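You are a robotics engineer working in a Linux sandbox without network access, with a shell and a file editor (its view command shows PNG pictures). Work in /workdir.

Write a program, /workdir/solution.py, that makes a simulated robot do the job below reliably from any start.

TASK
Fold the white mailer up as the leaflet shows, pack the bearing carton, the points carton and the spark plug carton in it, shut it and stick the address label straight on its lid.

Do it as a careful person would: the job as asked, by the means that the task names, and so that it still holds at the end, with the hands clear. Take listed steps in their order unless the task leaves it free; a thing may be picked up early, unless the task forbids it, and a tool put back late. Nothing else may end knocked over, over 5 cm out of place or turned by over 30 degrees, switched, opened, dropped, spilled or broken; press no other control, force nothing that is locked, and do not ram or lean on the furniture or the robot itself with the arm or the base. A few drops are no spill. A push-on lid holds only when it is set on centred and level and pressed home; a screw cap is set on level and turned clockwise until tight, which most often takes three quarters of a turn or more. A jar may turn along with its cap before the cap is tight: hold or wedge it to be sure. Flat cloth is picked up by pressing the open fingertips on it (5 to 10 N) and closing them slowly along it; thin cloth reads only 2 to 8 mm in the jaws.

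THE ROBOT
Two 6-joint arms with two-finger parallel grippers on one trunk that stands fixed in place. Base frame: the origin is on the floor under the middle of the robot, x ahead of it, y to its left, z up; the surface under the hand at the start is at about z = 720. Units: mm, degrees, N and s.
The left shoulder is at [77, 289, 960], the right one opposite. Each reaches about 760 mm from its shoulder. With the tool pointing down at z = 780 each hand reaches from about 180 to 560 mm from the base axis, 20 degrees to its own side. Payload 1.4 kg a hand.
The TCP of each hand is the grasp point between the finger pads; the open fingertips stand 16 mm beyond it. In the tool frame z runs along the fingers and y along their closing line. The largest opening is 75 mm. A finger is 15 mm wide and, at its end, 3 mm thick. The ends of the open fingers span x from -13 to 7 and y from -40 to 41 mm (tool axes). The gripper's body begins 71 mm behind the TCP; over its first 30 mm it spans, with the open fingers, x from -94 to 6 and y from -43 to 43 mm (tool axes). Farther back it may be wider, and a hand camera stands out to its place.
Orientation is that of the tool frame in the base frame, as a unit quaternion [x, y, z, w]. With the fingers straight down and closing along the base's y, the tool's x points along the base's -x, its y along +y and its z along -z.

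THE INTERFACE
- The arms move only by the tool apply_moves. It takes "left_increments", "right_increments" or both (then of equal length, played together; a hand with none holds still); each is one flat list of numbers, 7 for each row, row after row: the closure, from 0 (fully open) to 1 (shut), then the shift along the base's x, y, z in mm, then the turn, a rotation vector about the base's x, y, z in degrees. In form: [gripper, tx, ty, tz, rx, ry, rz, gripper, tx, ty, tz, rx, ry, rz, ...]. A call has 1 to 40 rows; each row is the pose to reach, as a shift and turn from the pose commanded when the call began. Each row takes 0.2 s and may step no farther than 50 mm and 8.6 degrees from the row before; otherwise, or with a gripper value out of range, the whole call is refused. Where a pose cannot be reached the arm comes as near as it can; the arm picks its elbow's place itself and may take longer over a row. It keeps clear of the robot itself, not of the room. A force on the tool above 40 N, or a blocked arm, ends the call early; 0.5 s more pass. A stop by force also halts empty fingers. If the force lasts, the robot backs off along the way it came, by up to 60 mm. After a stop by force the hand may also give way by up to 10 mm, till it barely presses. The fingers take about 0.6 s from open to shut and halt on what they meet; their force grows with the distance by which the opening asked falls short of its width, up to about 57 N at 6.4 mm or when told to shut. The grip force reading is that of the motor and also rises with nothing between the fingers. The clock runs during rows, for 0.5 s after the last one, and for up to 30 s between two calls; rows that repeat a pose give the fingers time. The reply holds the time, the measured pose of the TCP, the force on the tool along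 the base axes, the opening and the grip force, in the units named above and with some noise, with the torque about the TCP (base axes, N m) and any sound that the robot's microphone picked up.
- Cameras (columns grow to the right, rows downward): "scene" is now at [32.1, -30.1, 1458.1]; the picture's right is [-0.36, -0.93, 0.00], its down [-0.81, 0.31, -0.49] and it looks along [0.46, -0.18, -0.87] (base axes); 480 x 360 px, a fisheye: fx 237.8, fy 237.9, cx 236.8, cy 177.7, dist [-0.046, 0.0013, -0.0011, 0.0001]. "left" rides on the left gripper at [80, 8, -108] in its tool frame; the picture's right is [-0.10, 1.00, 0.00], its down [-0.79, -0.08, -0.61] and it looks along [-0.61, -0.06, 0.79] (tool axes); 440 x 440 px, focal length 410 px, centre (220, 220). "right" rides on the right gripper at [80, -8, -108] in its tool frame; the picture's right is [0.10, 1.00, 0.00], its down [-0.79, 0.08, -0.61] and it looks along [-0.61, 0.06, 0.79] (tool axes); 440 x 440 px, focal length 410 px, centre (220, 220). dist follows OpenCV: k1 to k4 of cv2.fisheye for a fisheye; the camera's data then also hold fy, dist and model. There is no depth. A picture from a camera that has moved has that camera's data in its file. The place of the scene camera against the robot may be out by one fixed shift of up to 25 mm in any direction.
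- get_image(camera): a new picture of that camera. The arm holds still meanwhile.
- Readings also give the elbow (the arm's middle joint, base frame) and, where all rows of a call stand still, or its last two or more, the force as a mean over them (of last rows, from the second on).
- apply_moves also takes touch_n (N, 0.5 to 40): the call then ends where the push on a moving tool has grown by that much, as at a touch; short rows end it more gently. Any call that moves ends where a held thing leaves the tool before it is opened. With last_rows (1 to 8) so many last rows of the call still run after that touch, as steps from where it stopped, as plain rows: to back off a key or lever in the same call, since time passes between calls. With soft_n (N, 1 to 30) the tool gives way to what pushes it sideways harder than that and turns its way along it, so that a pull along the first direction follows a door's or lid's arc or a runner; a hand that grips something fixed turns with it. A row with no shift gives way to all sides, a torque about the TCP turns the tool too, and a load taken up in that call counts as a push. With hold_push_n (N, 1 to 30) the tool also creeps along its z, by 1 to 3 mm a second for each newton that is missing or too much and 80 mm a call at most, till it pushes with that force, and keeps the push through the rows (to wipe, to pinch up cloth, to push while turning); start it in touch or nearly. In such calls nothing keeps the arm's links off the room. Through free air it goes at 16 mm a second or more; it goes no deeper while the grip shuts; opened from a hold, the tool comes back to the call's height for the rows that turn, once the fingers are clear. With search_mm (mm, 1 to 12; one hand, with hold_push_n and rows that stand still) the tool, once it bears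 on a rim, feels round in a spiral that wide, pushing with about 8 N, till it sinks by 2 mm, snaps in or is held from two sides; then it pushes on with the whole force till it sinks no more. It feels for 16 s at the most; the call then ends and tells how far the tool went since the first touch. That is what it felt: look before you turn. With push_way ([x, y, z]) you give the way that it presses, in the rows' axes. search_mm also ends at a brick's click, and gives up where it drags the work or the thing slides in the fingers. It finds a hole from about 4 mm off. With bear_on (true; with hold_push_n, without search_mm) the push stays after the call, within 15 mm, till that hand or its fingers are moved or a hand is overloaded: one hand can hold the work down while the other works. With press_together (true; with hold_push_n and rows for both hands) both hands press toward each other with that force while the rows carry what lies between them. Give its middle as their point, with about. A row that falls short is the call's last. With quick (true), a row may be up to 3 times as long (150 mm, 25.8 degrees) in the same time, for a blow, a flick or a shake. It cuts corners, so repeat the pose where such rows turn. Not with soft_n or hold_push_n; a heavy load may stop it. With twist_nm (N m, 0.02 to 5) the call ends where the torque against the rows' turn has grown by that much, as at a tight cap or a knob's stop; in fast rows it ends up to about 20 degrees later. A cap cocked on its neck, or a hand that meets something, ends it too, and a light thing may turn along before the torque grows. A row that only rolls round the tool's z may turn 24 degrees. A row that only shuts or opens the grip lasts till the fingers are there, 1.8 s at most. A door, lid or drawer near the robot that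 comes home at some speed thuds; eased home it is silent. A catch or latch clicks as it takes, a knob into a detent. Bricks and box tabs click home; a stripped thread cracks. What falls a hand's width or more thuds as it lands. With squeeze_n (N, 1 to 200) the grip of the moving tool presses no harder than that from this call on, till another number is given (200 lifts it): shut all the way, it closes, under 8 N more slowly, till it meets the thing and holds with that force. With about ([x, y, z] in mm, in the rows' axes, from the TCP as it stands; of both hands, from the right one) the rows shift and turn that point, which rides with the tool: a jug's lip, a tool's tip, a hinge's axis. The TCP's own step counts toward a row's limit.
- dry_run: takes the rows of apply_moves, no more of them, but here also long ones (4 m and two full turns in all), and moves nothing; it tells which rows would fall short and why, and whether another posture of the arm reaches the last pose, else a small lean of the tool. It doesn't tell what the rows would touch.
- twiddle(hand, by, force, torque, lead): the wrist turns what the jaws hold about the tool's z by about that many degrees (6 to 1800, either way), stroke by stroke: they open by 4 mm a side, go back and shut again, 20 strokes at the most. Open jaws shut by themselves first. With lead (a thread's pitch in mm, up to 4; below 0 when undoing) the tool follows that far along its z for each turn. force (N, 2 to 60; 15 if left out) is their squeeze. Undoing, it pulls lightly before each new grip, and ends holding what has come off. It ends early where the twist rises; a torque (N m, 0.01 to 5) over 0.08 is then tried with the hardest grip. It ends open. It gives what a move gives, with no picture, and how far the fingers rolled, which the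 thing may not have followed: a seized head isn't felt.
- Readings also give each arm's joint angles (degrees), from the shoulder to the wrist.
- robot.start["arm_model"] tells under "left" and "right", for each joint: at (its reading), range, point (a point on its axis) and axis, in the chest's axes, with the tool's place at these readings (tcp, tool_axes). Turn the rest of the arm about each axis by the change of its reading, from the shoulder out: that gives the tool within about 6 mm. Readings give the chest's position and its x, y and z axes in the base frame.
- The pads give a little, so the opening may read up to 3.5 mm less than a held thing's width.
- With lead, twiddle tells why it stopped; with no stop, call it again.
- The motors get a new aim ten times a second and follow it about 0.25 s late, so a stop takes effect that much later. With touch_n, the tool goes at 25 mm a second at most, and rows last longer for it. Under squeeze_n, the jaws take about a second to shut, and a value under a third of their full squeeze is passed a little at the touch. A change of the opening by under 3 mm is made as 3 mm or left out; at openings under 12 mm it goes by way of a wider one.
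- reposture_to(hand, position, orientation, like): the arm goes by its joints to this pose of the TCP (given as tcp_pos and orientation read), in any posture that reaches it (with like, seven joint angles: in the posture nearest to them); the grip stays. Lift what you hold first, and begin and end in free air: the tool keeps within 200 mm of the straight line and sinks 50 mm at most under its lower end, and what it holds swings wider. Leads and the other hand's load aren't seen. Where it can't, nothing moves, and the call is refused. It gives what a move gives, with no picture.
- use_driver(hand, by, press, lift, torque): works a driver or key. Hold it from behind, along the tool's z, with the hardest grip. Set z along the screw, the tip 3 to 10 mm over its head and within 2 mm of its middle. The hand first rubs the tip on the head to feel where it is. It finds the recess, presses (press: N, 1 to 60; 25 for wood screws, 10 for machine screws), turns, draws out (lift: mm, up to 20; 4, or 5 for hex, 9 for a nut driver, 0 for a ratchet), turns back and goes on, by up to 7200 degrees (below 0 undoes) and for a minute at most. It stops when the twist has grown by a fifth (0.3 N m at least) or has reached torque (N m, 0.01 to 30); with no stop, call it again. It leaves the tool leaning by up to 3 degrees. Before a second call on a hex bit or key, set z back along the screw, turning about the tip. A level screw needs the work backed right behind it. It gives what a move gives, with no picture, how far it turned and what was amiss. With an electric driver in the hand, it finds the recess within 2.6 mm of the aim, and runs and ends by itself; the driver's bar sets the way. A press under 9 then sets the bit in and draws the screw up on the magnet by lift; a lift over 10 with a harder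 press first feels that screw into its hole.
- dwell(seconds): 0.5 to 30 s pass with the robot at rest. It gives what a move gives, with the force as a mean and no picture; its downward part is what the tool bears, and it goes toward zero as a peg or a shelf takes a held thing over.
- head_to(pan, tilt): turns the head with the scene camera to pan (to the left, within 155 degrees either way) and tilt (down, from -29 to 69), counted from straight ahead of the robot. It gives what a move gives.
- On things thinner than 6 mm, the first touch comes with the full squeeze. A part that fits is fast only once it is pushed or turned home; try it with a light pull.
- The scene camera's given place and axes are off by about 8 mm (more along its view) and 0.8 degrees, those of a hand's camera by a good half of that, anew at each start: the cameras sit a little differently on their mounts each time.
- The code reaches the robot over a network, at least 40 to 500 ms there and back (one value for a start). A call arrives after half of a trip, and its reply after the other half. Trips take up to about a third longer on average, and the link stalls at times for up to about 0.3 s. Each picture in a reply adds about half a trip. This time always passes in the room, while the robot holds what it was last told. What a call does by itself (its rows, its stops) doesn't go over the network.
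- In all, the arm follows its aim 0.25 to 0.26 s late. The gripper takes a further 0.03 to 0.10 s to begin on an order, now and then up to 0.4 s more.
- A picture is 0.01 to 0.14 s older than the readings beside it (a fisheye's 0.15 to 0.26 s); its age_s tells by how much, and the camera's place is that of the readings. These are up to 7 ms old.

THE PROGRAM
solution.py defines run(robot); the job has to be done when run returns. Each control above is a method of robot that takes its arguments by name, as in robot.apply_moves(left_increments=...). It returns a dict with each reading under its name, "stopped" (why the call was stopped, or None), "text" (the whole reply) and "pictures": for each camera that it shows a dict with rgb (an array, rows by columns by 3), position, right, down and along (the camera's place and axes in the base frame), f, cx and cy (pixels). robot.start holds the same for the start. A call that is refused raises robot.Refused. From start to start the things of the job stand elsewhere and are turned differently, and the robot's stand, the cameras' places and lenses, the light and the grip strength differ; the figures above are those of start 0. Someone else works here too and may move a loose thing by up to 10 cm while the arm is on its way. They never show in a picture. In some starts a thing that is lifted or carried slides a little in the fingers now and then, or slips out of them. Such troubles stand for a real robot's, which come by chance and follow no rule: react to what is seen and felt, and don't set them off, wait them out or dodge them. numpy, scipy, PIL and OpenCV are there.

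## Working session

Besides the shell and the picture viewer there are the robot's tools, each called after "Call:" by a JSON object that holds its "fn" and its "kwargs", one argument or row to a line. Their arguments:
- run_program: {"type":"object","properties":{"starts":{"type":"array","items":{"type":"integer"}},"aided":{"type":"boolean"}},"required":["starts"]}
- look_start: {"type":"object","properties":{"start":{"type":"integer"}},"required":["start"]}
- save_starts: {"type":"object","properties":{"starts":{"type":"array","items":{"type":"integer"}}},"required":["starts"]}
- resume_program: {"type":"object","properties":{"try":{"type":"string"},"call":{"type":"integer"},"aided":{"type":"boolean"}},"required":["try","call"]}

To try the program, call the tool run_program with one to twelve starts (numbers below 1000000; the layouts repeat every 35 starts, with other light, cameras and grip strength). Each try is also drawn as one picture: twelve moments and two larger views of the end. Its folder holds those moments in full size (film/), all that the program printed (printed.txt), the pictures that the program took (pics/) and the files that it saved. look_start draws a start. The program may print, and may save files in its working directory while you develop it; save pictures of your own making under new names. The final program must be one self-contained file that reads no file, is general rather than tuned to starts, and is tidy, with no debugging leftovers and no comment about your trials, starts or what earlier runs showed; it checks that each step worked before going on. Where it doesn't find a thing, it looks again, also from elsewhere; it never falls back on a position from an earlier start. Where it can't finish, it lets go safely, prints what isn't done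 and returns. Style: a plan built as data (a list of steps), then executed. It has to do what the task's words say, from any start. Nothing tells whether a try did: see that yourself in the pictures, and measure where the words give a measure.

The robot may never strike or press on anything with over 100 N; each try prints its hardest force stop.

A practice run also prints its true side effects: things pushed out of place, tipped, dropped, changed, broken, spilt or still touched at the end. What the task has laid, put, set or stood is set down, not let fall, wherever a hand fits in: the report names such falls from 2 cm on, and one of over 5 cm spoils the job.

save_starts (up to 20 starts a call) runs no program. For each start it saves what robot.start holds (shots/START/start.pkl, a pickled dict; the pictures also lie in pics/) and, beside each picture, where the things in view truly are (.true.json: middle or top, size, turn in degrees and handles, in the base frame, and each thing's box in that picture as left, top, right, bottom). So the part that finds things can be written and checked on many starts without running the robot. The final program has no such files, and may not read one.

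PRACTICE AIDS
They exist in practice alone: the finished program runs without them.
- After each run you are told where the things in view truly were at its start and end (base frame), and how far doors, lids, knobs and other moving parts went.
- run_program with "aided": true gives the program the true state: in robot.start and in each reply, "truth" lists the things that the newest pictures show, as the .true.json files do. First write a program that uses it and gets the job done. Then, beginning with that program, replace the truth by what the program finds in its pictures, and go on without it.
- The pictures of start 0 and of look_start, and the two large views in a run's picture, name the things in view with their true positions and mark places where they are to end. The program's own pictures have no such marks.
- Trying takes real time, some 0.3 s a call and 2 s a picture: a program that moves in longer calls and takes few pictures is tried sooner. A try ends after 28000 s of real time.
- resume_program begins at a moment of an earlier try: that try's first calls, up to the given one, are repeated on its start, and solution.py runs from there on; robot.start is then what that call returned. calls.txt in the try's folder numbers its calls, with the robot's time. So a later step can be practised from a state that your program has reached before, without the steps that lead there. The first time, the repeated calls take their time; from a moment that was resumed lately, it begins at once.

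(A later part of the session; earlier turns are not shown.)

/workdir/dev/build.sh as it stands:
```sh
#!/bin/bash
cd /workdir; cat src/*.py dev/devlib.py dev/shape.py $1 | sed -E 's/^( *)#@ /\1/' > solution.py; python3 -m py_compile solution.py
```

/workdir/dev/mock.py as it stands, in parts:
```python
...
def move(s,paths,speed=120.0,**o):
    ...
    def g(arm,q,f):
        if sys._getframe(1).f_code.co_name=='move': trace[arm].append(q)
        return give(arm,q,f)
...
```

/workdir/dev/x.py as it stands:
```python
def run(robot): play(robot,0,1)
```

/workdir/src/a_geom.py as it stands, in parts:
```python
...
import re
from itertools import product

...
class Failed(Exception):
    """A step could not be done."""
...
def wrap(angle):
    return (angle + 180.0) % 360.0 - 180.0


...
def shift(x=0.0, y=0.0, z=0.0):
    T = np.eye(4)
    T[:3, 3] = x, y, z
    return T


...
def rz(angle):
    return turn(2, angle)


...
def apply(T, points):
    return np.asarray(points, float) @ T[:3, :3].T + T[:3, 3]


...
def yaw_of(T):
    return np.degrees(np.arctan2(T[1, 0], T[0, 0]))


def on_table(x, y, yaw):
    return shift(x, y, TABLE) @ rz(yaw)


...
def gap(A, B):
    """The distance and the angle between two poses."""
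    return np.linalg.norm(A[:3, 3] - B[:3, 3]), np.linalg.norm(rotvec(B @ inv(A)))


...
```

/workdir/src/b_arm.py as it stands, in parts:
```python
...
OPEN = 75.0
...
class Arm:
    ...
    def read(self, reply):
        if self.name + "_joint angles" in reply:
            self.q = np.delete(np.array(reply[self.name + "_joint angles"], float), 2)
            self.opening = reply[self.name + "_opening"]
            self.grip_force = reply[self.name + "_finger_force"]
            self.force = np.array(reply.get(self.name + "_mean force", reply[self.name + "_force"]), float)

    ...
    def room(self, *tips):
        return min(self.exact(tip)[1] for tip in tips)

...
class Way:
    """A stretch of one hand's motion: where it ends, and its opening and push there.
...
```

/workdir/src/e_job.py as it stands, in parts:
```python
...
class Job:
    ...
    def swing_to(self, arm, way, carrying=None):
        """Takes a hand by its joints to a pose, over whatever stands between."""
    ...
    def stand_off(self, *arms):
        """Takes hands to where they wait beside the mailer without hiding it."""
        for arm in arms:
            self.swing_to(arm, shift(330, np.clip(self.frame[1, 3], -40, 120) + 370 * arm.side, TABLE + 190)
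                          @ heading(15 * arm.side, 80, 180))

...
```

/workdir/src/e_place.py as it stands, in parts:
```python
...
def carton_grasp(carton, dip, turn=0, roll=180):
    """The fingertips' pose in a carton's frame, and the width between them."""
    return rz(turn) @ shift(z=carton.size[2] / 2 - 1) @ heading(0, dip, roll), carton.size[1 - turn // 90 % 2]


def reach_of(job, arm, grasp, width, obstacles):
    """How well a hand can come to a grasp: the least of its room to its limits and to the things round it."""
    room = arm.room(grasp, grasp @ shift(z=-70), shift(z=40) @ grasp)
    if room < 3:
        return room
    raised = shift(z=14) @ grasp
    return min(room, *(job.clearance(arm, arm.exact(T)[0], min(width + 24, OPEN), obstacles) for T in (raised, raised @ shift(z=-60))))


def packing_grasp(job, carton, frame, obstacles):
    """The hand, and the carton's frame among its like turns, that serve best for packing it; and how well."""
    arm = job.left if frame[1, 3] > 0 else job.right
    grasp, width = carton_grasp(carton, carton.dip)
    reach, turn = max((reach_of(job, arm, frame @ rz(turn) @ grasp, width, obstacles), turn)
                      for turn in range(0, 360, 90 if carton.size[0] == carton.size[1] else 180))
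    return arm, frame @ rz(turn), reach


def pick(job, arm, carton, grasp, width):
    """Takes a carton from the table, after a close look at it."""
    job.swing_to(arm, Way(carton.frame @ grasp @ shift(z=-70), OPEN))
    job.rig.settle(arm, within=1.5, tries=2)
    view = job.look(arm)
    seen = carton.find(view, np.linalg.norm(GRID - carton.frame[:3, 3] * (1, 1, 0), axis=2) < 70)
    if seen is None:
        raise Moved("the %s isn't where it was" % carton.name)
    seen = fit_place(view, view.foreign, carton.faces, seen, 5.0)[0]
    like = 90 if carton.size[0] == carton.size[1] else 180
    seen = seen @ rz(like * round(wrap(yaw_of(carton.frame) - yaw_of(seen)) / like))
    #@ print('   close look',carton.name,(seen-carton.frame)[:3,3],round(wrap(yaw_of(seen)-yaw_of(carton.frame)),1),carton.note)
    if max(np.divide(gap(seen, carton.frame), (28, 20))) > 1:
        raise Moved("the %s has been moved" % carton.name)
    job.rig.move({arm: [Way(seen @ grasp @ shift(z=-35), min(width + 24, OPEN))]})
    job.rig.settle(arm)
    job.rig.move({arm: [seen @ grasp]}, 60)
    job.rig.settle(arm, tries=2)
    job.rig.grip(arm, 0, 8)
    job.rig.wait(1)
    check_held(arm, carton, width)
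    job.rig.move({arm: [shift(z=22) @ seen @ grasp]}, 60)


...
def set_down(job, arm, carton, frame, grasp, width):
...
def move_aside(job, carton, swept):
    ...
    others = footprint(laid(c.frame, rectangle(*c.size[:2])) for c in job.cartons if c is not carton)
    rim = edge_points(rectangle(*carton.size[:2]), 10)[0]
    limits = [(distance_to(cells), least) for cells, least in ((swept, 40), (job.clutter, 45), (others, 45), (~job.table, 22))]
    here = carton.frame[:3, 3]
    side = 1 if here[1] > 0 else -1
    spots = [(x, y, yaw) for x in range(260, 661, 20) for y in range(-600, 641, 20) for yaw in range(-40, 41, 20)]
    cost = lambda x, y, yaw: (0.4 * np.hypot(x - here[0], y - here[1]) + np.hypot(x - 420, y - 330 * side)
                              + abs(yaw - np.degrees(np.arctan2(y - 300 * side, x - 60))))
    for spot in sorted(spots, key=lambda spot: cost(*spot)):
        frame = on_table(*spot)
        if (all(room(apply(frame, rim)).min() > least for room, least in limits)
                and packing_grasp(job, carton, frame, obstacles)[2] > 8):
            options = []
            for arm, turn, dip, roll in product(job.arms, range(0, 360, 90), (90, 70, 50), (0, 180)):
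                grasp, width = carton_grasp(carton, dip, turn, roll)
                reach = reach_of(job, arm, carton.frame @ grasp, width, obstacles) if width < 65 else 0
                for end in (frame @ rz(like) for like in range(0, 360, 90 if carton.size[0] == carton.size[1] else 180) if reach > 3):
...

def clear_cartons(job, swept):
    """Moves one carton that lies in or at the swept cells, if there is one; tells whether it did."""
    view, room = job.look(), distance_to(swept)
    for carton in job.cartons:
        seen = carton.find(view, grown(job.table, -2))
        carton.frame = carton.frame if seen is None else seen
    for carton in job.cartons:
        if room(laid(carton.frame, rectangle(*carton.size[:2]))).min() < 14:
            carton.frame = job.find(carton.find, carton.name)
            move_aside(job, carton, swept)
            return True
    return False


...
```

```bash
cd /workdir; python3 - <<'E'
s=open('src/e_place.py').read()
a=s.index("    for spot in sorted(spots"); b=s.index("def clear_cartons(")
s=s[:a]+'''    grasps = [(arm, *carton_grasp(carton, dip, turn, roll), dip) for arm, turn, dip, roll
              in product(job.arms, range(0, 360, 90), (90, 70, 50), (0, 180))]
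    grasps = [(min(reach_of(job, arm, carton.frame @ grasp, width, obstacles), 10) + dip / 50 - width / 20 + arm.side * side,
               arm, grasp, width) for arm, grasp, width, dip in grasps if width < 65]
    grasps.sort(key=lambda option: -option[0])
    #@ if grasps[0][0]<6: print('   grasps',[round(g[0],1) for g in grasps[:8]])
    free = (frame for frame in (on_table(*spot) for spot in sorted(spots, key=lambda spot: cost(*spot)))
            if all(room(apply(frame, rim)).min() > least for room, least in limits))
    for frame in islice((frame for frame in free if packing_grasp(job, carton, frame, obstacles)[2] > 8), 40):
        for (merit, arm, grasp, width), turn in product(grasps[:6], like_turns(carton)):
            end = frame @ rz(turn)
            if merit > min(6, grasps[0][0] - 2) and reach_of(job, arm, end @ grasp, width, obstacles) > 5:
                #@ print('   aside',carton.name,here,round(yaw_of(carton.frame)),'->',frame[:2,3],round(yaw_of(frame)),arm.name,round(merit),width)
                pick(job, arm, carton, grasp, width)
                job.swing_to(arm, shift(z=22) @ end @ grasp, carton)
                set_down(job, arm, carton, end, grasp, width)
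                job.rig.move({arm: [Way(width=min(width + 24, OPEN)), shift(z=50) @ end @ grasp]})
                job.stand_off(arm)
                return
    raise Failed("there is no free place for the " + carton.name)


'''+s[b:]
s=s.replace('''def reach_of(''','''def like_turns(carton):
    """The turns that leave a carton's shape as it is."""
    return range(0, 360, 90 if carton.size[0] == carton.size[1] else 180)


def reach_of(''')
s=s.replace('''    reach, turn = max((reach_of(job, arm, frame @ rz(turn) @ grasp, width, obstacles), turn)
                      for turn in range(0, 360, 90 if carton.size[0] == carton.size[1] else 180))
''','''    reach, turn = max((reach_of(job, arm, frame @ rz(turn) @ grasp, width, obstacles), turn) for turn in like_turns(carton))
''')
s=s.replace('''    like = 90 if carton.size[0] == carton.size[1] else 180
    seen = seen @ rz(like * round(wrap(yaw_of(carton.frame) - yaw_of(seen)) / like))
''','''    seen = min((seen @ rz(turn) for turn in like_turns(carton)), key=lambda T: gap(T, carton.frame)[1])
''')
open('src/e_place.py','w').write(s)
E
sed -i 's/^from itertools import product/from itertools import islice, product/' src/a_geom.py; dev/build.sh dev/x.py;  V=2 timeout -s INT 300 python3 -u dev/mock.py 18 2>&1 | cut -c1-200 | tail -100
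```

```text
    fold_ear1693: [l left back ear:f1@26 3] [l left wing:plate@73 -0] [l left wing:f2@68 -1]
    fold_ears1717/fold_ear1696: [l left wing:f1@67 -1] [l left wing:plate@78 -1]
    fold_ears1718/fold_ear1691: [l left front ear:f2@24 3]
    fold_ear1693: [l left front ear:f2@22 1]
    fold_ears1720/<lambda>1564: [r lid:plate@73 4]
  == 9 roll the left wall over
    fold_side1753/right_wal1707: [l left wing:f2@44 1]
    do2083/fold_side1755: [l beari 6]
    do2083/fold_side1757: [l beari 4] [l spark 6]
    fold_side1759: [l beari 8] [l left inner:f2@31 -1]
7.0 [-96.2  80.4] 4.9 [-58.5  71.4] 4.7 [-58.9  64.7] 4.6 [-59.3  57.9] 4.4 [-59.5  51.1] 4.3 [-61.6  44.6] 4.2 [-65.   38.2] 4.2 [-70.8  32. ] 4.2 [-80.2  25.8]   == 10 fold the right ears in
    shove right [395.  55.] -89
    shove1323: [r front:f1@22 -1]
    fold_ears1715/hold_floo1560: [l lid:plate@73 3] [l tuck:wrist@149 2]
    fold_ears1715/hold_floo1562: [l lid:plate@73 3] [l tuck:wrist@149 2]
    fold_ear1693: [r right back ear:f2@26 3] [r right wing:plate@73 -0]
    fold_ears1717/fold_ear1696: [r right wing:plate@73 0]
    fold_ears1718/fold_ear1691: [r right front ear:f1@24 3]
    fold_ear1693: [r right front ear:f1@22 1] [r right wing:wrist@156 2]
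    fold_ears1720/<lambda>1564: [l lid:plate@73 3] [l tuck:wrist@149 2]
  == 11 roll the right wall over
    fold_side1759: [r right inner:f1@29 -1]
7.0 [-96.1  80.2] 4.9 [-58.4  71.4] 4.7 [-58.8  64.7] 4.6 [-59.3  57.9] 4.4 [-59.4  51.2] 4.3 [-61.5  44.7] 4.3 [-64.8  38.4] 4.2 [-70.4  32.2] 4.2 [-79.5  26.2]   == 12 pack the bearing carton
    shove right [425.   0.] -90
    shove1323: [r front:f2@26 -1]
   close look bearing carton [0. 0. 0.] 0.0 0
    do2083/pack1486: [l lid:f2@65 2] [l tuck:plate@73 0]
    do2083/pack1488/set_down1408: [l lid:f1@69 1] [l tuck:plate@73 -1] [l lid:plate@73 -0]
    do2083/pack1488/set_down1411: [l lid:plate@73 1]
    do2083/pack1490: [l beari 4] [l lid:plate@73 -0] [l tuck:plate@78 4]
  == 13 pack the points carton
   grasps [np.float64(2.5), np.float64(0.2), np.float64(-1.8), np.float64(-2.5), np.float64(-2.5), np.float64(-4.4), np.float64(-4.9), np.float64(-9.0)]
   aside bearing carton [453.   22.  722.8] 0 -> [420. 320.] 0 left 3 52
    move_asid1440/pick1381: [l lid:plate@73 -1] [l tuck:plate@99 1] [l left wing:plate@101 -1]
   close look bearing carton [0. 0. 0.] 0.0 0
    clear_car1458/move_asid1440/pick1392: [l lid:plate@101 -1] [l left wing:plate@73 -1] [l tuck:wrist@191 4] [l left outer:f1@45 3] [l left top:f1@41 -0] [l left inner:f1@41 0] [l left wing:motor@122
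    clear_car1458/move_asid1440/pick1394: [l lid:plate@101 -1] [l tuck:wrist@199 -1] [l left front ear:f1@47 -1] [l left back ear:f2@45 4] [l left outer:f1@53 -1] [l left top:f1@53 -1] [l left inner:f
    clear_car1458/move_asid1440/pick1399: [l back:f2@65 1] [l lid:f2@70 -1] [l tuck:wrist@187 -1] [l left back ear:f1@51 -1] [l left outer:f1@66 -1] [l left top:f1@66 -1] [l left inner:f1@65 -1] [l le
    clear_car1458/move_asid1441: [l back:f2@35 1] [l lid:plate@101 -1] [l left back ear:f2@47 -1] [l left outer:f2@50 -1] [l left top:f1@35 -1] [l left inner:f1@38 -1] [l left wing:plate@101 -1] [l li
   close look points carton [0. 0. 0.] 0.0 0
    do2083/pack1488/set_down1408: [r tuck:wrist@145 -1]
    do2083/pack1488/set_down1411: [r lid:wrist@146 -1] [r tuck:wrist@174 -1]
    do2083/pack1490: [r point 4] [r tuck:wrist@145 -1]
  == 14 pack the spark plug carton
   aside points carton [399.   22.  722.8] 0 -> [380. 420.] 20 left 8 60
   close look points carton [0. 0. 0.] 0.0 0
    clear_car1458/move_asid1440/pick1394: [l tuck:wrist@144 5]
    clear_car1458/move_asid1440/pick1399: [l tuck:wrist@144 4]
    clear_car1458/move_asid1441: [l tuck:wrist@144 1]
    bring1340/clear_car1458/move_asid1443: [l point 8]
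   close look spark plug carton [0. 0. 0.] 0.0 0
    do2083/pack1490: [l spark 4]
  == 15 fold the left wing in
   grasps [np.float64(3.3), np.float64(1.3), np.float64(-11.9), np.float64(-12.0), np.float64(-12.1), np.float64(-14.1), np.float64(-15.3), np.float64(-15.3)]
   aside spark plug carton [427.  -41.  722.8] 0 -> [ 420. -320.] 0 right 3 24
   close look spark plug carton [0. 0. 0.] 0.0 0
    clear_car1458/move_asid1440/pick1394: [r right top:f2@62 0] [r right inner:f2@61 0] [r right front ear:f2@61 3]
    fold_wing1886/hold_side1814: [r front:f1@36 4]
    fold_wing1886/hold_side1817: [r front:f1@36 4]
    fold_wing1887/turn_flap1847: [l left wing:f2@27 -1]
    turn_flap1850: [l left wing:f2@26 -1]
    fold_wing1892/release1821: [r front:f1@36 4]
  == 16 fold the right wing in
    fold_wing1886/hold_side1814: [l front:f2@36 4]
    fold_wing1886/hold_side1817: [l front:f2@36 4]
    turn_flap1850: [r right wing:f1@26 -1]
    fold_wing1892/release1821: [l front:f2@36 4]
  == 17 fold the tuck in
    fold_tuck1898/hold_side1814: [l front:f2@36 4]
    fold_tuck1898/hold_side1817: [l front:f2@36 4]
    fold_tuck1899/turn_flap1847: [r tuck:f2@26 2]
    turn_flap1850: [r tuck:f1@22 -1] [r right wing:f1@38 -0]
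    fold_tuck1899/turn_flap1853: [r right wing:f1@38 0]
    fold_tuck1902/release1821: [l front:f2@36 4]
  == 18 shut the lid
    shut_lid1945: [r lid:f2@23 -1] [r tuck:f1@31 -1] [r tuck:f2@39 -1]
    shut_lid1945: [r tuck:f2@39 -1] [r lid:f2@34 -1]
    shut_lid1945: [r tuck:f2@39 -1] [r lid:f2@34 -1]
    shut_lid1945: [r tuck:f2@39 -1] [r lid:f2@34 -1]
    shut_lid1945: [r tuck:f2@39 -1] [r lid:f2@34 -1]
    shut_lid1945: [r tuck:f2@39 -1] [r lid:f2@34 -1]
    shut_lid1945: [r tuck:f2@39 -1] [r lid:f2@34 -1]
    shut_lid1945: [r tuck:f2@39 -1] [r lid:f2@34 -1]
    shut_lid1945: [r tuck:f2@39 -1] [r lid:f2@34 -1]
    shut_lid1945: [r tuck:f2@39 -1] [r lid:f2@34 -1]
    shut_lid1945: [r tuck:f2@39 -1] [r lid:f2@34 -1]
    shut_lid1945: [r tuck:f2@39 -1] [r lid:f2@34 -1]
    do2083/shut_lid1949: [r tuck:f1@24 -1]
    do2083/shut_lid1955: [r LOAD -12]
  == 19 stick the label on
   label 30 5 [ 0.  0. -6.] 0.0 1
    do2083/stick_lab2022/peel_labe2008: [r feeder 6]
    do2083/stick_lab2022/peel_labe2013: [r feeder 7]
    do2083/stick_lab2030: [r DECK 0]
    do2083/stick_lab2030: [r DECK 0]
    do2083/stick_lab2035: cmd 26 plate/plate
    do2083/stick_lab2038: cmd 31 plate/plate [r DECK 0]
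    do2083/stick_lab2039: [r DECK 0]
    stick_lab2040/stand_off1150: cmd 13 link/plate
   38 s
```

```bash
cd /workdir && wc -l src/*.py dev/*.py && cat src/a_geom.py src/b_arm.py src/b_box.py
```

```text
   150 src/a_geom.py
   328 src/b_arm.py
    54 src/b_box.py
   339 src/c_see.py
    74 src/d_cal.py
   278 src/e_job.py
   270 src/e_place.py
   309 src/f_fold.py
   161 src/g_lid.py
   103 src/h_label.py
    90 src/k_plan.py
    40 dev/back1.py
    29 dev/back2_ears.py
    17 dev/cam.py
   126 dev/devlib.py
    71 dev/fit0.py
    34 dev/full.py
    12 dev/full1.py
    20 dev/holdscan.py
    12 dev/kfit.py
    40 dev/kin.py
    21 dev/label0.py
     6 dev/lay.py
    15 dev/lidscan.py
    91 dev/mock.py
    13 dev/off.py
    32 dev/pack0.py
    19 dev/plans.py
    40 dev/region.py
    51 dev/scan.py
    54 dev/shape.py
    16 dev/sheet.py
    34 dev/side1.py
    21 dev/t1.py
    10 dev/why.py
     1 dev/x.py
    34 dev/x0.py
    22 dev/x1.py
    38 dev/x2.py
    26 dev/x3.py
  3101 total
"""Fold a roll-end mailer, pack three cartons in it, shut it and stick the label on its lid.

Lengths are in mm, angles in degrees. A pose is a 4 x 4 matrix. The mailer's frame has its origin
on the table under the middle of the floor panel, x to the mailer's right and y toward its lid.
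"""
import re
from itertools import islice, product

import cv2
import numpy as np
from scipy.ndimage import map_coordinates
from scipy.optimize import least_squares
from scipy.spatial import cKDTree
from scipy.spatial.transform import Rotation

TABLE = 720.0
CARD = 2.8
UP = np.array([0.0, 0.0, 1.0])


class Failed(Exception):
    """A step could not be done."""


class Moved(Failed):
    """The work no longer lies where the step found it."""


# ---------------------------------------------------------------- geometry

def unit(v):
    v = np.asarray(v, float)
    return v / np.linalg.norm(v, axis=-1, keepdims=True)


def wrap(angle):
    return (angle + 180.0) % 360.0 - 180.0


def cos(angle):
    return np.cos(np.radians(angle))


def sin(angle):
    return np.sin(np.radians(angle))


def shift(x=0.0, y=0.0, z=0.0):
    T = np.eye(4)
    T[:3, 3] = x, y, z
    return T


def turn(axis, angle):
    T = np.eye(4)
    i, j = (axis + 1) % 3, (axis + 2) % 3
    T[i, i] = T[j, j] = cos(angle)
    T[j, i] = sin(angle)
    T[i, j] = -T[j, i]
    return T


def rx(angle):
    return turn(0, angle)


def ry(angle):
    return turn(1, angle)


def rz(angle):
    return turn(2, angle)


def nudge(v):
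    """The pose given by a shift v[:3] and a rotation vector v[3:]."""
    T = shift(*v[:3])
    T[:3, :3] = cv2.Rodrigues(np.radians(np.asarray(v[3:6], float)))[0]
    return T


def rotvec(R):
    return Rotation.from_matrix(R[:3, :3]).as_rotvec(degrees=True)


def inv(T):
    I = np.eye(4)
    I[:3, :3] = T[:3, :3].T
    I[:3, 3] = -I[:3, :3] @ T[:3, 3]
    return I


def apply(T, points):
    return np.asarray(points, float) @ T[:3, :3].T + T[:3, 3]


def rotate(T, vectors):
    return np.asarray(vectors, float) @ T[:3, :3].T


def yaw_of(T):
    return np.degrees(np.arctan2(T[1, 0], T[0, 0]))


def on_table(x, y, yaw):
    return shift(x, y, TABLE) @ rz(yaw)


def blend(A, B, s):
    """The pose at the share s of the way from A to B."""
    T = nudge(np.r_[0, 0, 0, s * rotvec(B @ inv(A))]) @ A
    T[:3, 3] = A[:3, 3] + s * (B[:3, 3] - A[:3, 3])
    return T


def gap(A, B):
    """The distance and the angle between two poses."""
    return np.linalg.norm(A[:3, 3] - B[:3, 3]), np.linalg.norm(rotvec(B @ inv(A)))


def tool(point, along, camera_side):
    """The pose of the fingertips at point, with the fingers running along the given direction."""
    z = unit(along)
    x = unit(np.asarray(camera_side, float) - z * np.dot(camera_side, z))
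    T = shift(*point)
    T[:3, :3] = np.c_[x, np.cross(z, x), z]
    return T


def heading(azimuth, dip, roll):
    """The fingers point toward azimuth and dip below level; at roll 0 the camera is over them."""
    return rz(azimuth) @ ry(90 + dip) @ rz(180 + roll)


def by_finger(T, toward, width):
    """The pose at which one finger, the one farthest toward the given way, has its tip where T has its origin."""
    return T @ shift(0, -np.sign(T[:3, 1] @ toward) * (width / 2 + 2), 0)


def between(x, table):
    """The rest of a table's row, interpolated at the value x of its first column."""
    table = np.asarray(table, float)
    return [np.interp(x, table[:, 0], column) for column in table.T[1:]]


def steps(first, last, step):
    """Even steps, none longer than step, from just after first to last."""
    return np.linspace(first, last, int(abs(last - first) / step - 1e-9) + 2)[1:]


# ---------------------------------------------------------------- arms

JOINT_RANGE = np.array([[-148, 173], [-88, 118], [28, 175], [-88, 88], [2, 178], [-118, 118]], float)
FRICTION = np.array([0.28, 1.08, 0.68, 0.6, 0.62, 0.62])     # how far each joint trails its aim
STIFFNESS = np.array([80.0, 80.0, 80.0, 10.0, 10.0, 10.0])   # N m / rad
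YIELD = 0.6                                                  # the share of the sag that a push causes too
OPEN = 75.0
TIP = shift(1, 0, 16)                                        # between the fingertips, from the TCP
FLANGE = shift(166.3, 0, -44) @ ry(90)
MOST_LEAN = 25.0                                             # off a wanted pose that is out of reach
HAND = ((1, 2, 11, 6), (-2, 3, 0, 10), (-8, 6, -15, 16), (-14, 13, -38, 21), (-48, 13, -46, 20),     # x, y, z, radius
        (-14, 28, -71, 27), (-44, 28, -71, 27), (-75, 28, -71, 27), (-44, 0, -105, 33), (-44, 0, -135, 33), (-44, 0, -170, 36),
        (10, 0, -123, 11), (32, 0, -123, 11), (54, 0, -123, 11), (88, 8, -118, 21))

# What an arm's readings are off by, and how far that may be: joint zeros, sag under the arm's own
# weight, the place and lean of its foot, and the seat of its camera.
ZERO, SAG, FOOT, MOUNT, GEAR = slice(0, 6), slice(6, 12), slice(12, 18), slice(18, 24), slice(24, 30)
ARM_MEAN = np.r_[np.zeros(6), 0, 0.07, 0.15, 1.0, 2.0, 0.5, np.zeros(4), -1.0, 0, np.zeros(12)]
ARM_SPREAD = np.r_[1.5, 1.5, 1.5, 3, 3, 3, 0.01, 0.05, 0.15, 0.5, 0.8, 0.5, 8, 5, 4, 0.5, 0.6, 0.01,
                   6, 4, 8, 0.6, 0.6, 0.6, 0.4, 0.2, 0.3, 0.3, 0.5, 0.1]


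def chain(side, q):
    """The TCP's pose, and a point on each joint's axis and that axis, for the joint angles q."""
    links = ((shift(60, 300 * side, 960), 2, -side, q[0]), (shift(20), 1, 1, q[1]),
             (shift(z=264), 1, 1, q[2] - 90), (shift(245, 0, 60), 1, 1, q[3]),
             (shift(74), 2, side, q[4] - 90), (np.eye(4), 0, -side, q[5]))
    T, points, axes = np.eye(4), [], []
    for link, axis, sign, angle in links:
        T = T @ link @ turn(axis, sign * angle)
        points.append(T[:3, 3])
        axes.append(sign * T[:3, axis])
    return T @ FLANGE, np.array(points), np.array(axes)


def joints_for(side, T):
    """The joint angles for a TCP pose, and the room left to the nearest limit (below 0: out of reach)."""
    wrist = apply(T, [-44, 0, -166.3]) - [60, 300 * side, 960]
    swing = np.degrees(np.arctan2(wrist[1], wrist[0]))
    z, wrist = rotate(rz(-swing), [T[:3, 2], wrist])
    q5 = 90 + side * np.degrees(np.arcsin(np.clip(z[1], -1, 1)))
    pitch = wrap(np.degrees(np.arctan2(-z[2], z[0])) - 90) + 90
    x, y = wrist[0] - 20 - 74 * cos(pitch), wrist[2] + 74 * sin(pitch)
    upper, fore, span = 264.0, np.hypot(245, 60), np.hypot(x, y)
    bend = np.arccos(np.clip((span ** 2 - upper ** 2 - fore ** 2) / (2 * upper * fore), -1, 1))
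    q2 = np.degrees(np.arctan2(x, y) - np.arctan2(fore * np.sin(bend), upper + fore * np.cos(bend)))
    q3 = np.degrees(bend + np.arctan2(60, 245))
    roll = inv(rz(swing) @ ry(pitch) @ rz(side * (q5 - 90))) @ T @ ry(-90)
    q = np.array([-side * swing, q2, q3, pitch - q2 - q3 + 90, q5,
                  -side * np.degrees(np.arctan2(roll[2, 1], roll[1, 1]))])
    return q, min((q - JOINT_RANGE[:, 0]).min(), (JOINT_RANGE[:, 1] - q).min(), upper + fore - span)


def off_deck(tip):
    """The room that the wrist and the camera have to the deck that stands out from the robot's trunk."""
    (x, _, z), (cx, _, cz) = apply(tip @ inv(TIP), [(-44, 0, -166.3), (95, 0, -118)])
    return np.array([max(x - 199, z - 975), max(cx - 164, cz - 925, 790 - cz)]) / 2


def pose_of(position, *axes):
    T = shift(*position)
    u, _, v = np.linalg.svd(np.array(axes, float).T)
    T[:3, :3] = u @ v
    return T


class Arm:
    """One arm: its readings, what it was last told, and where its fingertips truly are."""

    def __init__(self, name, reply):
        self.name, self.side = name, 1 if name == "left" else -1
        self.errors = ARM_MEAN.copy()
        self.read(reply)
        picture = reply["pictures"][name]
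        self.lens = inv(chain(self.side, self.q)[0]) @ pose_of(
            picture["position"], picture["right"], picture["down"], picture["along"])
        self.aim = self.q.copy()        # the joint angles last commanded
        self.lead = np.zeros(6)         # the part of the aim that overcomes the joints' friction
        self.goal = self.q.copy()       # the readings wanted
        self.push = np.zeros(6)         # the force and the torque (N mm) wanted at the fingertips
        self.extra = np.zeros(3)        # the part of that force that keeps them on their path
        self.width = self.opening

    def read(self, reply):
        if self.name + "_joint angles" in reply:
            self.q = np.delete(np.array(reply[self.name + "_joint angles"], float), 2)
            self.opening = reply[self.name + "_opening"]
            self.grip_force = reply[self.name + "_finger_force"]
            self.force = np.array(reply.get(self.name + "_mean force", reply[self.name + "_force"]), float)

    def bent(self, q, errors):
        """How far the links stand from the readings q."""
        T, points, axes = chain(self.side, q)
        weights = ((8.0, apply(T, [-35, 0, -120]), 6), (10.0, (points[2] + points[3]) / 2, 3), (5.0, points[3], 3))
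        load = sum((np.arange(6) < reach) * (axes * np.cross(at - points, -newtons * UP)).sum(1)
                   for newtons, at, reach in weights) / 1000
        return errors[ZERO] + errors[SAG] * load + errors[GEAR] * (q - [30, 25, 90, 50, 90, 0]) / 60

    def foot(self, errors):
        shoulder = shift(60, 300 * self.side, 960)
        return shoulder @ nudge(errors[FOOT]) @ inv(shoulder)

    def tcp(self, q, errors):
        return self.foot(errors) @ chain(self.side, q + self.bent(q, errors))[0]

    def camera(self, q, errors):
        return self.tcp(q, errors) @ self.lens @ nudge(errors[MOUNT])

    def tip_at(self, q):
        return self.tcp(q, self.errors) @ TIP

    @property
    def tip(self):
        torque = np.radians(self.aim - self.lead - self.q) * STIFFNESS
        return self.tip_at(self.q - YIELD * self.errors[SAG] * torque)

    @property
    def wanted(self):
        return self.tip_at(self.goal)

    def exact(self, tip):
        """The readings at which the fingertips truly have this pose, and the room left to the limits and the trunk."""
        true, room = joints_for(self.side, inv(self.foot(self.errors)) @ tip @ inv(TIP))
        q = true - self.bent(true - self.errors[ZERO], self.errors)
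        q = true - self.bent(q, self.errors)
        return q, min(room, (q - JOINT_RANGE[:, 0]).min(), (JOINT_RANGE[:, 1] - q).min(), *off_deck(tip))

    def room(self, *tips):
        return min(self.exact(tip)[1] for tip in tips)

    def solve(self, tip, push=np.zeros(6)):
        """The readings that bring the fingertips to this pose or, with the least lean, to its place."""
        q, room = self.exact(tip)
        low, high = (JOINT_RANGE + [3, -3]).T - self.give(q, push)
        if room > 3 and (low < q).all() and (q < high).all():
            return q

        def misses(q):
            T = self.tip_at(q)
            return np.r_[(T - tip)[:3, 3], 0.15 * rotvec(T @ inv(tip)), np.minimum(off_deck(T) - 3, 0)]

        fit = least_squares(misses, np.clip(q, low + 0.1, high - 0.1), bounds=(low, high), ftol=1e-3, max_nfev=15)
        if np.linalg.norm(fit.fun) > 0.15 * MOST_LEAN:
            raise Failed("the %s hand can't reach %s" % (self.name, tip[:3, 3].round()))
        #@ LEANS.append((self.name,np.linalg.norm(fit.fun)/0.15))
        return fit.x

    def body(self, q, width):
        """Balls that cover the arm and its hand: their middles and radii."""
        T, points, axes = chain(self.side, q + self.bent(q, self.errors))
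        hand = np.array([(x, y * s + width / 2 * s * (z > -60), z, r) for x, y, z, r in HAND for s in (-1, 1)])
        fore = points[3] - points[2]
        crook = points[2] + 0.057 * fore + 0.231 * np.cross(fore, axes[2])
        links = [np.linspace((*a, r), (*b, r), count) for a, b, r, count in (
            (points[1], points[2], 42, 8), (crook, points[3], 38, 9), (points[3], points[4], 38, 3),
            (points[4], points[4] + 66 * self.side * axes[4], 38, 3))]
        balls = np.vstack([np.c_[apply(T, hand[:, :3]), hand[:, 3]], *links])
        return apply(self.foot(self.errors), balls[:, :3]), balls[:, 3]

    def give(self, q, push):
        """How far the joints' aim has to lie beyond q for the fingertips to push with this force and torque."""
        T, points, axes = chain(self.side, q)
        torque = (axes * (np.cross((T @ TIP)[:3, 3] - points, push[:3]) + push[3:])).sum(1) / 1000
        return np.degrees(torque / STIFFNESS) + YIELD * self.errors[SAG] * torque

    def softness(self):
        """How far the fingertips give way, in mm for each newton, as a 3 x 3 matrix."""
        return np.array([self.tip_at(self.goal + self.give(self.goal, push))[:3, 3] - self.wanted[:3, 3]
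                         for push in np.eye(6)[:3]]).T


class Way:
    """A stretch of one hand's motion: where it ends, and its opening and push there.

    Along the direction loose, Rig.follow lets the push alone rule.
    """

    def __init__(self, tip=None, width=None, push=None, joints=None, loose=(0, 0, 0)):
        self.tip, self.width, self.joints, self.loose = tip, width, joints, np.array(loose, float)
        self.push = None if push is None else np.r_[push, np.zeros(6 - len(push))]

    def placed(self, frame, side):
        """This Way, given in frame, in the base frame; for side -1 its mirror image."""
        T = frame @ np.diag([side, 1, 1, 1])
        tip = None if self.tip is None else T @ self.tip @ np.diag([1, side, 1, 1])
        push = None if self.push is None else np.r_[rotate(T, self.push[:3]), side * rotate(T, self.push[3:])]
        return Way(tip, self.width, push, self.joints, rotate(T, self.loose))


def as_way(step):
    return step if isinstance(step, Way) else Way(step)


SLACK = Way(push=(0, 0, 0))


class Rig:
    """The robot's two arms, moved so that the true fingertips follow given paths."""

    def __init__(self, robot):
        self.robot = robot
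        self.left, self.right = Arm("left", robot.start), Arm("right", robot.start)
        self.arms = (self.left, self.right)
        self.heard = ""

    def call(self, control, **arguments):
        reply = getattr(self.robot, control)(**arguments)
        for arm in self.arms:
            arm.read(reply)
        self.heard += str(reply.get("heard") or "")
        return reply

    def wait(self, seconds=0.5):
        self.call("dwell", seconds=seconds)

    def send(self, aims, **options):
        """Plays rows of (joint aims, opening) for one or both arms."""
        arms, rows = list(aims), list(zip(*aims.values()))
        while rows:
            last, played = [(arm.aim, arm.width) for arm in arms], []
            for number, row in enumerate(rows):
                steps = max(max(np.divide(gap(chain(arm.side, a[0])[0], chain(arm.side, b[0])[0]), (45, 7.5)))
                            for arm, a, b in zip(arms, last, row))
                for s in np.linspace(0, 1, int(steps) + 2)[1:]:
                    played.append((number + (s == 1), [(a[0] + s * (b[0] - a[0]), b[1]) for a, b in zip(last, row)]))
                last = row
            played, increments = played[:40], {}
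            for k, arm in enumerate(arms):
                origin, flat = chain(arm.side, arm.aim)[0], []
                for _, row in played:
                    arm.aim, arm.width = row[k]
                    T = chain(arm.side, arm.aim)[0]
                    flat += [1 - arm.width / OPEN, *(T[:3, 3] - origin[:3, 3]), *rotvec(T @ inv(origin))]
                increments[arm.name + "_increments"] = [float(v) for v in flat]
            reply = self.call("apply_moves", **increments, **options)
            trouble = reply["stopped"] or next((key for key in reply if "out of reach" in key), None)
            if trouble:
                self.resume(arms)
                if "left the tool" not in trouble:
                    raise Failed("a move was cut short: " + trouble)
                played = played[:int(re.search(r"row (\d+)", trouble).group(1))]
            rows = rows[min(played[-1][0], len(rows) - bool(trouble)):]

    def resume(self, moving):
        """A stop makes both arms slack; the one that stood still takes up its push again."""
        held = {arm: [(arm.aim, arm.width)] for arm in self.arms if arm not in moving}
        for arm in self.arms:
            arm.aim = arm.q.copy()
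        if held:
            self.send(held)

    def grip(self, arm, width, squeeze=200):
        self.send({arm: [(arm.aim, width)]}, squeeze_n=squeeze)

    def move(self, paths, speed=120.0, **options):
        """Moves one or both hands through lists of Ways, stretch by stretch in step."""
        paths = {arm: list(map(as_way, ways)) for arm, ways in paths.items()}
        aims = {arm: [] for arm in paths}
        state = {arm: (arm.goal, arm.width, arm.push, arm.lead) for arm in paths}
        for k in range(max(map(len, paths.values()))):
            ways = {arm: ways[k] if k < len(ways) else Way() for arm, ways in paths.items()}
            count = max(self.rows_for(arm, state[arm], way, speed) for arm, way in ways.items())
            for arm, way in ways.items():
                q0, width0, push0, lead = state[arm]
                width = width0 if way.width is None else way.width
                push = push0 if way.push is None else way.push
                q, begin = q0, arm.tip_at(q0)
                for s in np.arange(1, count + 1) / count:
                    last, pushing = q, push0 + s * (push - push0)
                    if way.joints is not None:
                        q = q0 + s * (way.joints - q0)
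                    else:
                        q = arm.solve(begin if way.tip is None else blend(begin, way.tip, s), pushing)
                    lead = np.clip(lead + 12 * (q - last), -FRICTION, FRICTION)
                    aims[arm].append((q + lead + arm.give(q, pushing), width0 + s * (width - width0)))
                state[arm] = q, width, push, lead
        for arm in paths:
            arm.goal, _, arm.push, arm.lead = state[arm]
            arm.extra = arm.extra * arm.push.any()
        self.send(aims, **options)

    def follow(self, paths, most=6.0, speed=80.0, **options):
        """As move, but with up to so many newtons more, where the work holds the fingertips off their path."""
        for k in range(max(map(len, paths.values()))):
            step = {}
            for arm, ways in paths.items():
                way = as_way(ways[min(k, len(ways) - 1)])
                firm = np.eye(3) - np.outer(way.loose, way.loose)
                extra = firm @ (arm.extra + 0.8 * np.linalg.solve(
                    firm @ arm.softness() @ firm + np.eye(3), (arm.wanted - arm.tip)[:3, 3]))
                arm.extra = extra * min(1.0, most / max(np.linalg.norm(extra), 1e-6))
                step[arm] = [Way(way.tip, way.width, np.r_[arm.extra, 0, 0, 0] + (0 if way.push is None else way.push))]
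            self.move(step, speed, **options)

    @staticmethod
    def rows_for(arm, state, way, speed):
        q0, width, push, _ = state
        begin = arm.tip_at(q0)
        end = way.tip if way.tip is not None else begin if way.joints is None else arm.tip_at(way.joints)
        distance, angle = gap(begin, end)
        swing = np.abs(arm.exact(end)[0] - q0).max()
        rows = max(distance / (0.2 * speed), max(angle, swing) / min(0.05 * speed, 5.0))
        if way.joints is not None:
            rows = max(rows, np.abs(way.joints - q0)[:3].sum() / (0.025 * speed))
        if way.width is not None:
            rows = max(rows, abs(way.width - width) / (0.4 * speed))
        if way.push is not None:
            rows = max(rows, np.linalg.norm((way.push - push) / [2, 2, 2, 150, 150, 150]))
        return max(1, int(np.ceil(rows)))

    def settle(self, *arms, within=0.8, tries=4):
        """Trims the aim of free hands till the readings are the wanted ones."""
        for _ in range(tries):
            self.wait()
            aims = {}
            for arm in arms:
                distance, angle = gap(arm.tip, arm.wanted)
                if distance > within or angle > within:
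                    miss = arm.goal - arm.q
                    onward = np.sign(miss) == np.sign(arm.lead)
                    trimmed = np.where(onward, arm.lead + miss, np.sign(miss) * 0.85 * FRICTION)
                    arm.lead = np.where(np.abs(miss) > 0.12, np.clip(trimmed, -3, 3), arm.lead)
                    aims[arm] = [(arm.goal + arm.lead + arm.give(arm.goal, arm.push), arm.width)]
            if not aims:
                return
            self.send(aims)


# ---------------------------------------------------------------- the mailer

def mirrored(half):
    return list(half) + [(-x, y) for x, y in half[::-1] if x]


def flipped(outline, sx=1, sy=1):
    return [(sx * x, sy * y) for x, y in outline[::sx * sy]]


def list_panels():
    """Each panel of the flat blank: its parent, a point of its crease, the way it runs from there, its outline."""
    panels = {
        "floor": (None, None, None, mirrored([(103.3, -61.5), (103.3, 61.5)])),
        "front": ("floor", (0, -61.5), (0, -1), mirrored(
            [(0, -111.5), (4, -112.3), (7.2, -114.5), (9.3, -118), (10, -122.3), (99.8, -122.3), (99.8, -61.5)])),
        "back": ("floor", (0, 61.5), (0, 1), mirrored([(99.8, 61.5), (99.8, 122.4)])),
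        "lid": ("back", (0, 122.4), (0, 1), mirrored([(92, 122.4), (92, 242.4)])),
        "tuck": ("lid", (0, 242.4), (0, 1), mirrored(
            [(87.8, 242.4), (87.8, 277), (86.3, 283.5), (82, 290), (76, 294.8), (68, 297.3)]))}
    ear = [(99.8, 64.3), (153.7, 64.3), (157.6, 68), (157.6, 104.2), (133, 118.4), (99.8, 120.7)]
    for side, s in (("left", -1), ("right", 1)):
        for name, parent, x, outline in (
                ("front ear", "front", 99.8, flipped(ear, 1, -1)), ("back ear", "back", 99.8, ear),
                ("outer", "floor", 103.3, [(103.3, -63.3), (164.3, -63.3), (164.3, 63.3), (103.3, 63.3)]),
                ("top", side + " outer", 164.3, [(164.3, -59), (171.1, -59), (171.1, 59), (164.3, 59)]),
                ("inner", side + " top", 171.1, [(171.1, -59), (230.3, -56), (230.3, 56), (171.1, 59)]),
                ("wing", "lid", 92, [(92, 123.5), (97, 123.5), (101, 126.7), (109, 130.6), (115.3, 135.3), (121.7, 141.5),
                                     (133.6, 157), (144.2, 176), (144.2, 217.7), (92, 235.8)])):
            panels[side + " " + name] = parent, (s * x, 0), (s, 0), flipped(outline, s)
    return panels


PANELS = list_panels()


def flat_crease(name):
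    """A frame on a panel's crease in the flat blank: x runs out along the panel, z to the mailer's inside."""
    _, point, way, _ = PANELS[name]
    return shift(*point, CARD / 2) @ rz(np.degrees(np.arctan2(way[1], way[0])))


def folded(name, angles):
    """The pose that takes a panel's points from the flat blank to their place with the creases at these angles."""
    if PANELS[name][0] is None:
        return np.eye(4)
    return crease(name, angles) @ ry(-angles.get(name, 0.0)) @ inv(flat_crease(name))


def crease(name, angles):
    """Where that frame of a panel's crease is with the other creases at these angles."""
    return folded(PANELS[name][0], angles) @ flat_crease(name)
```

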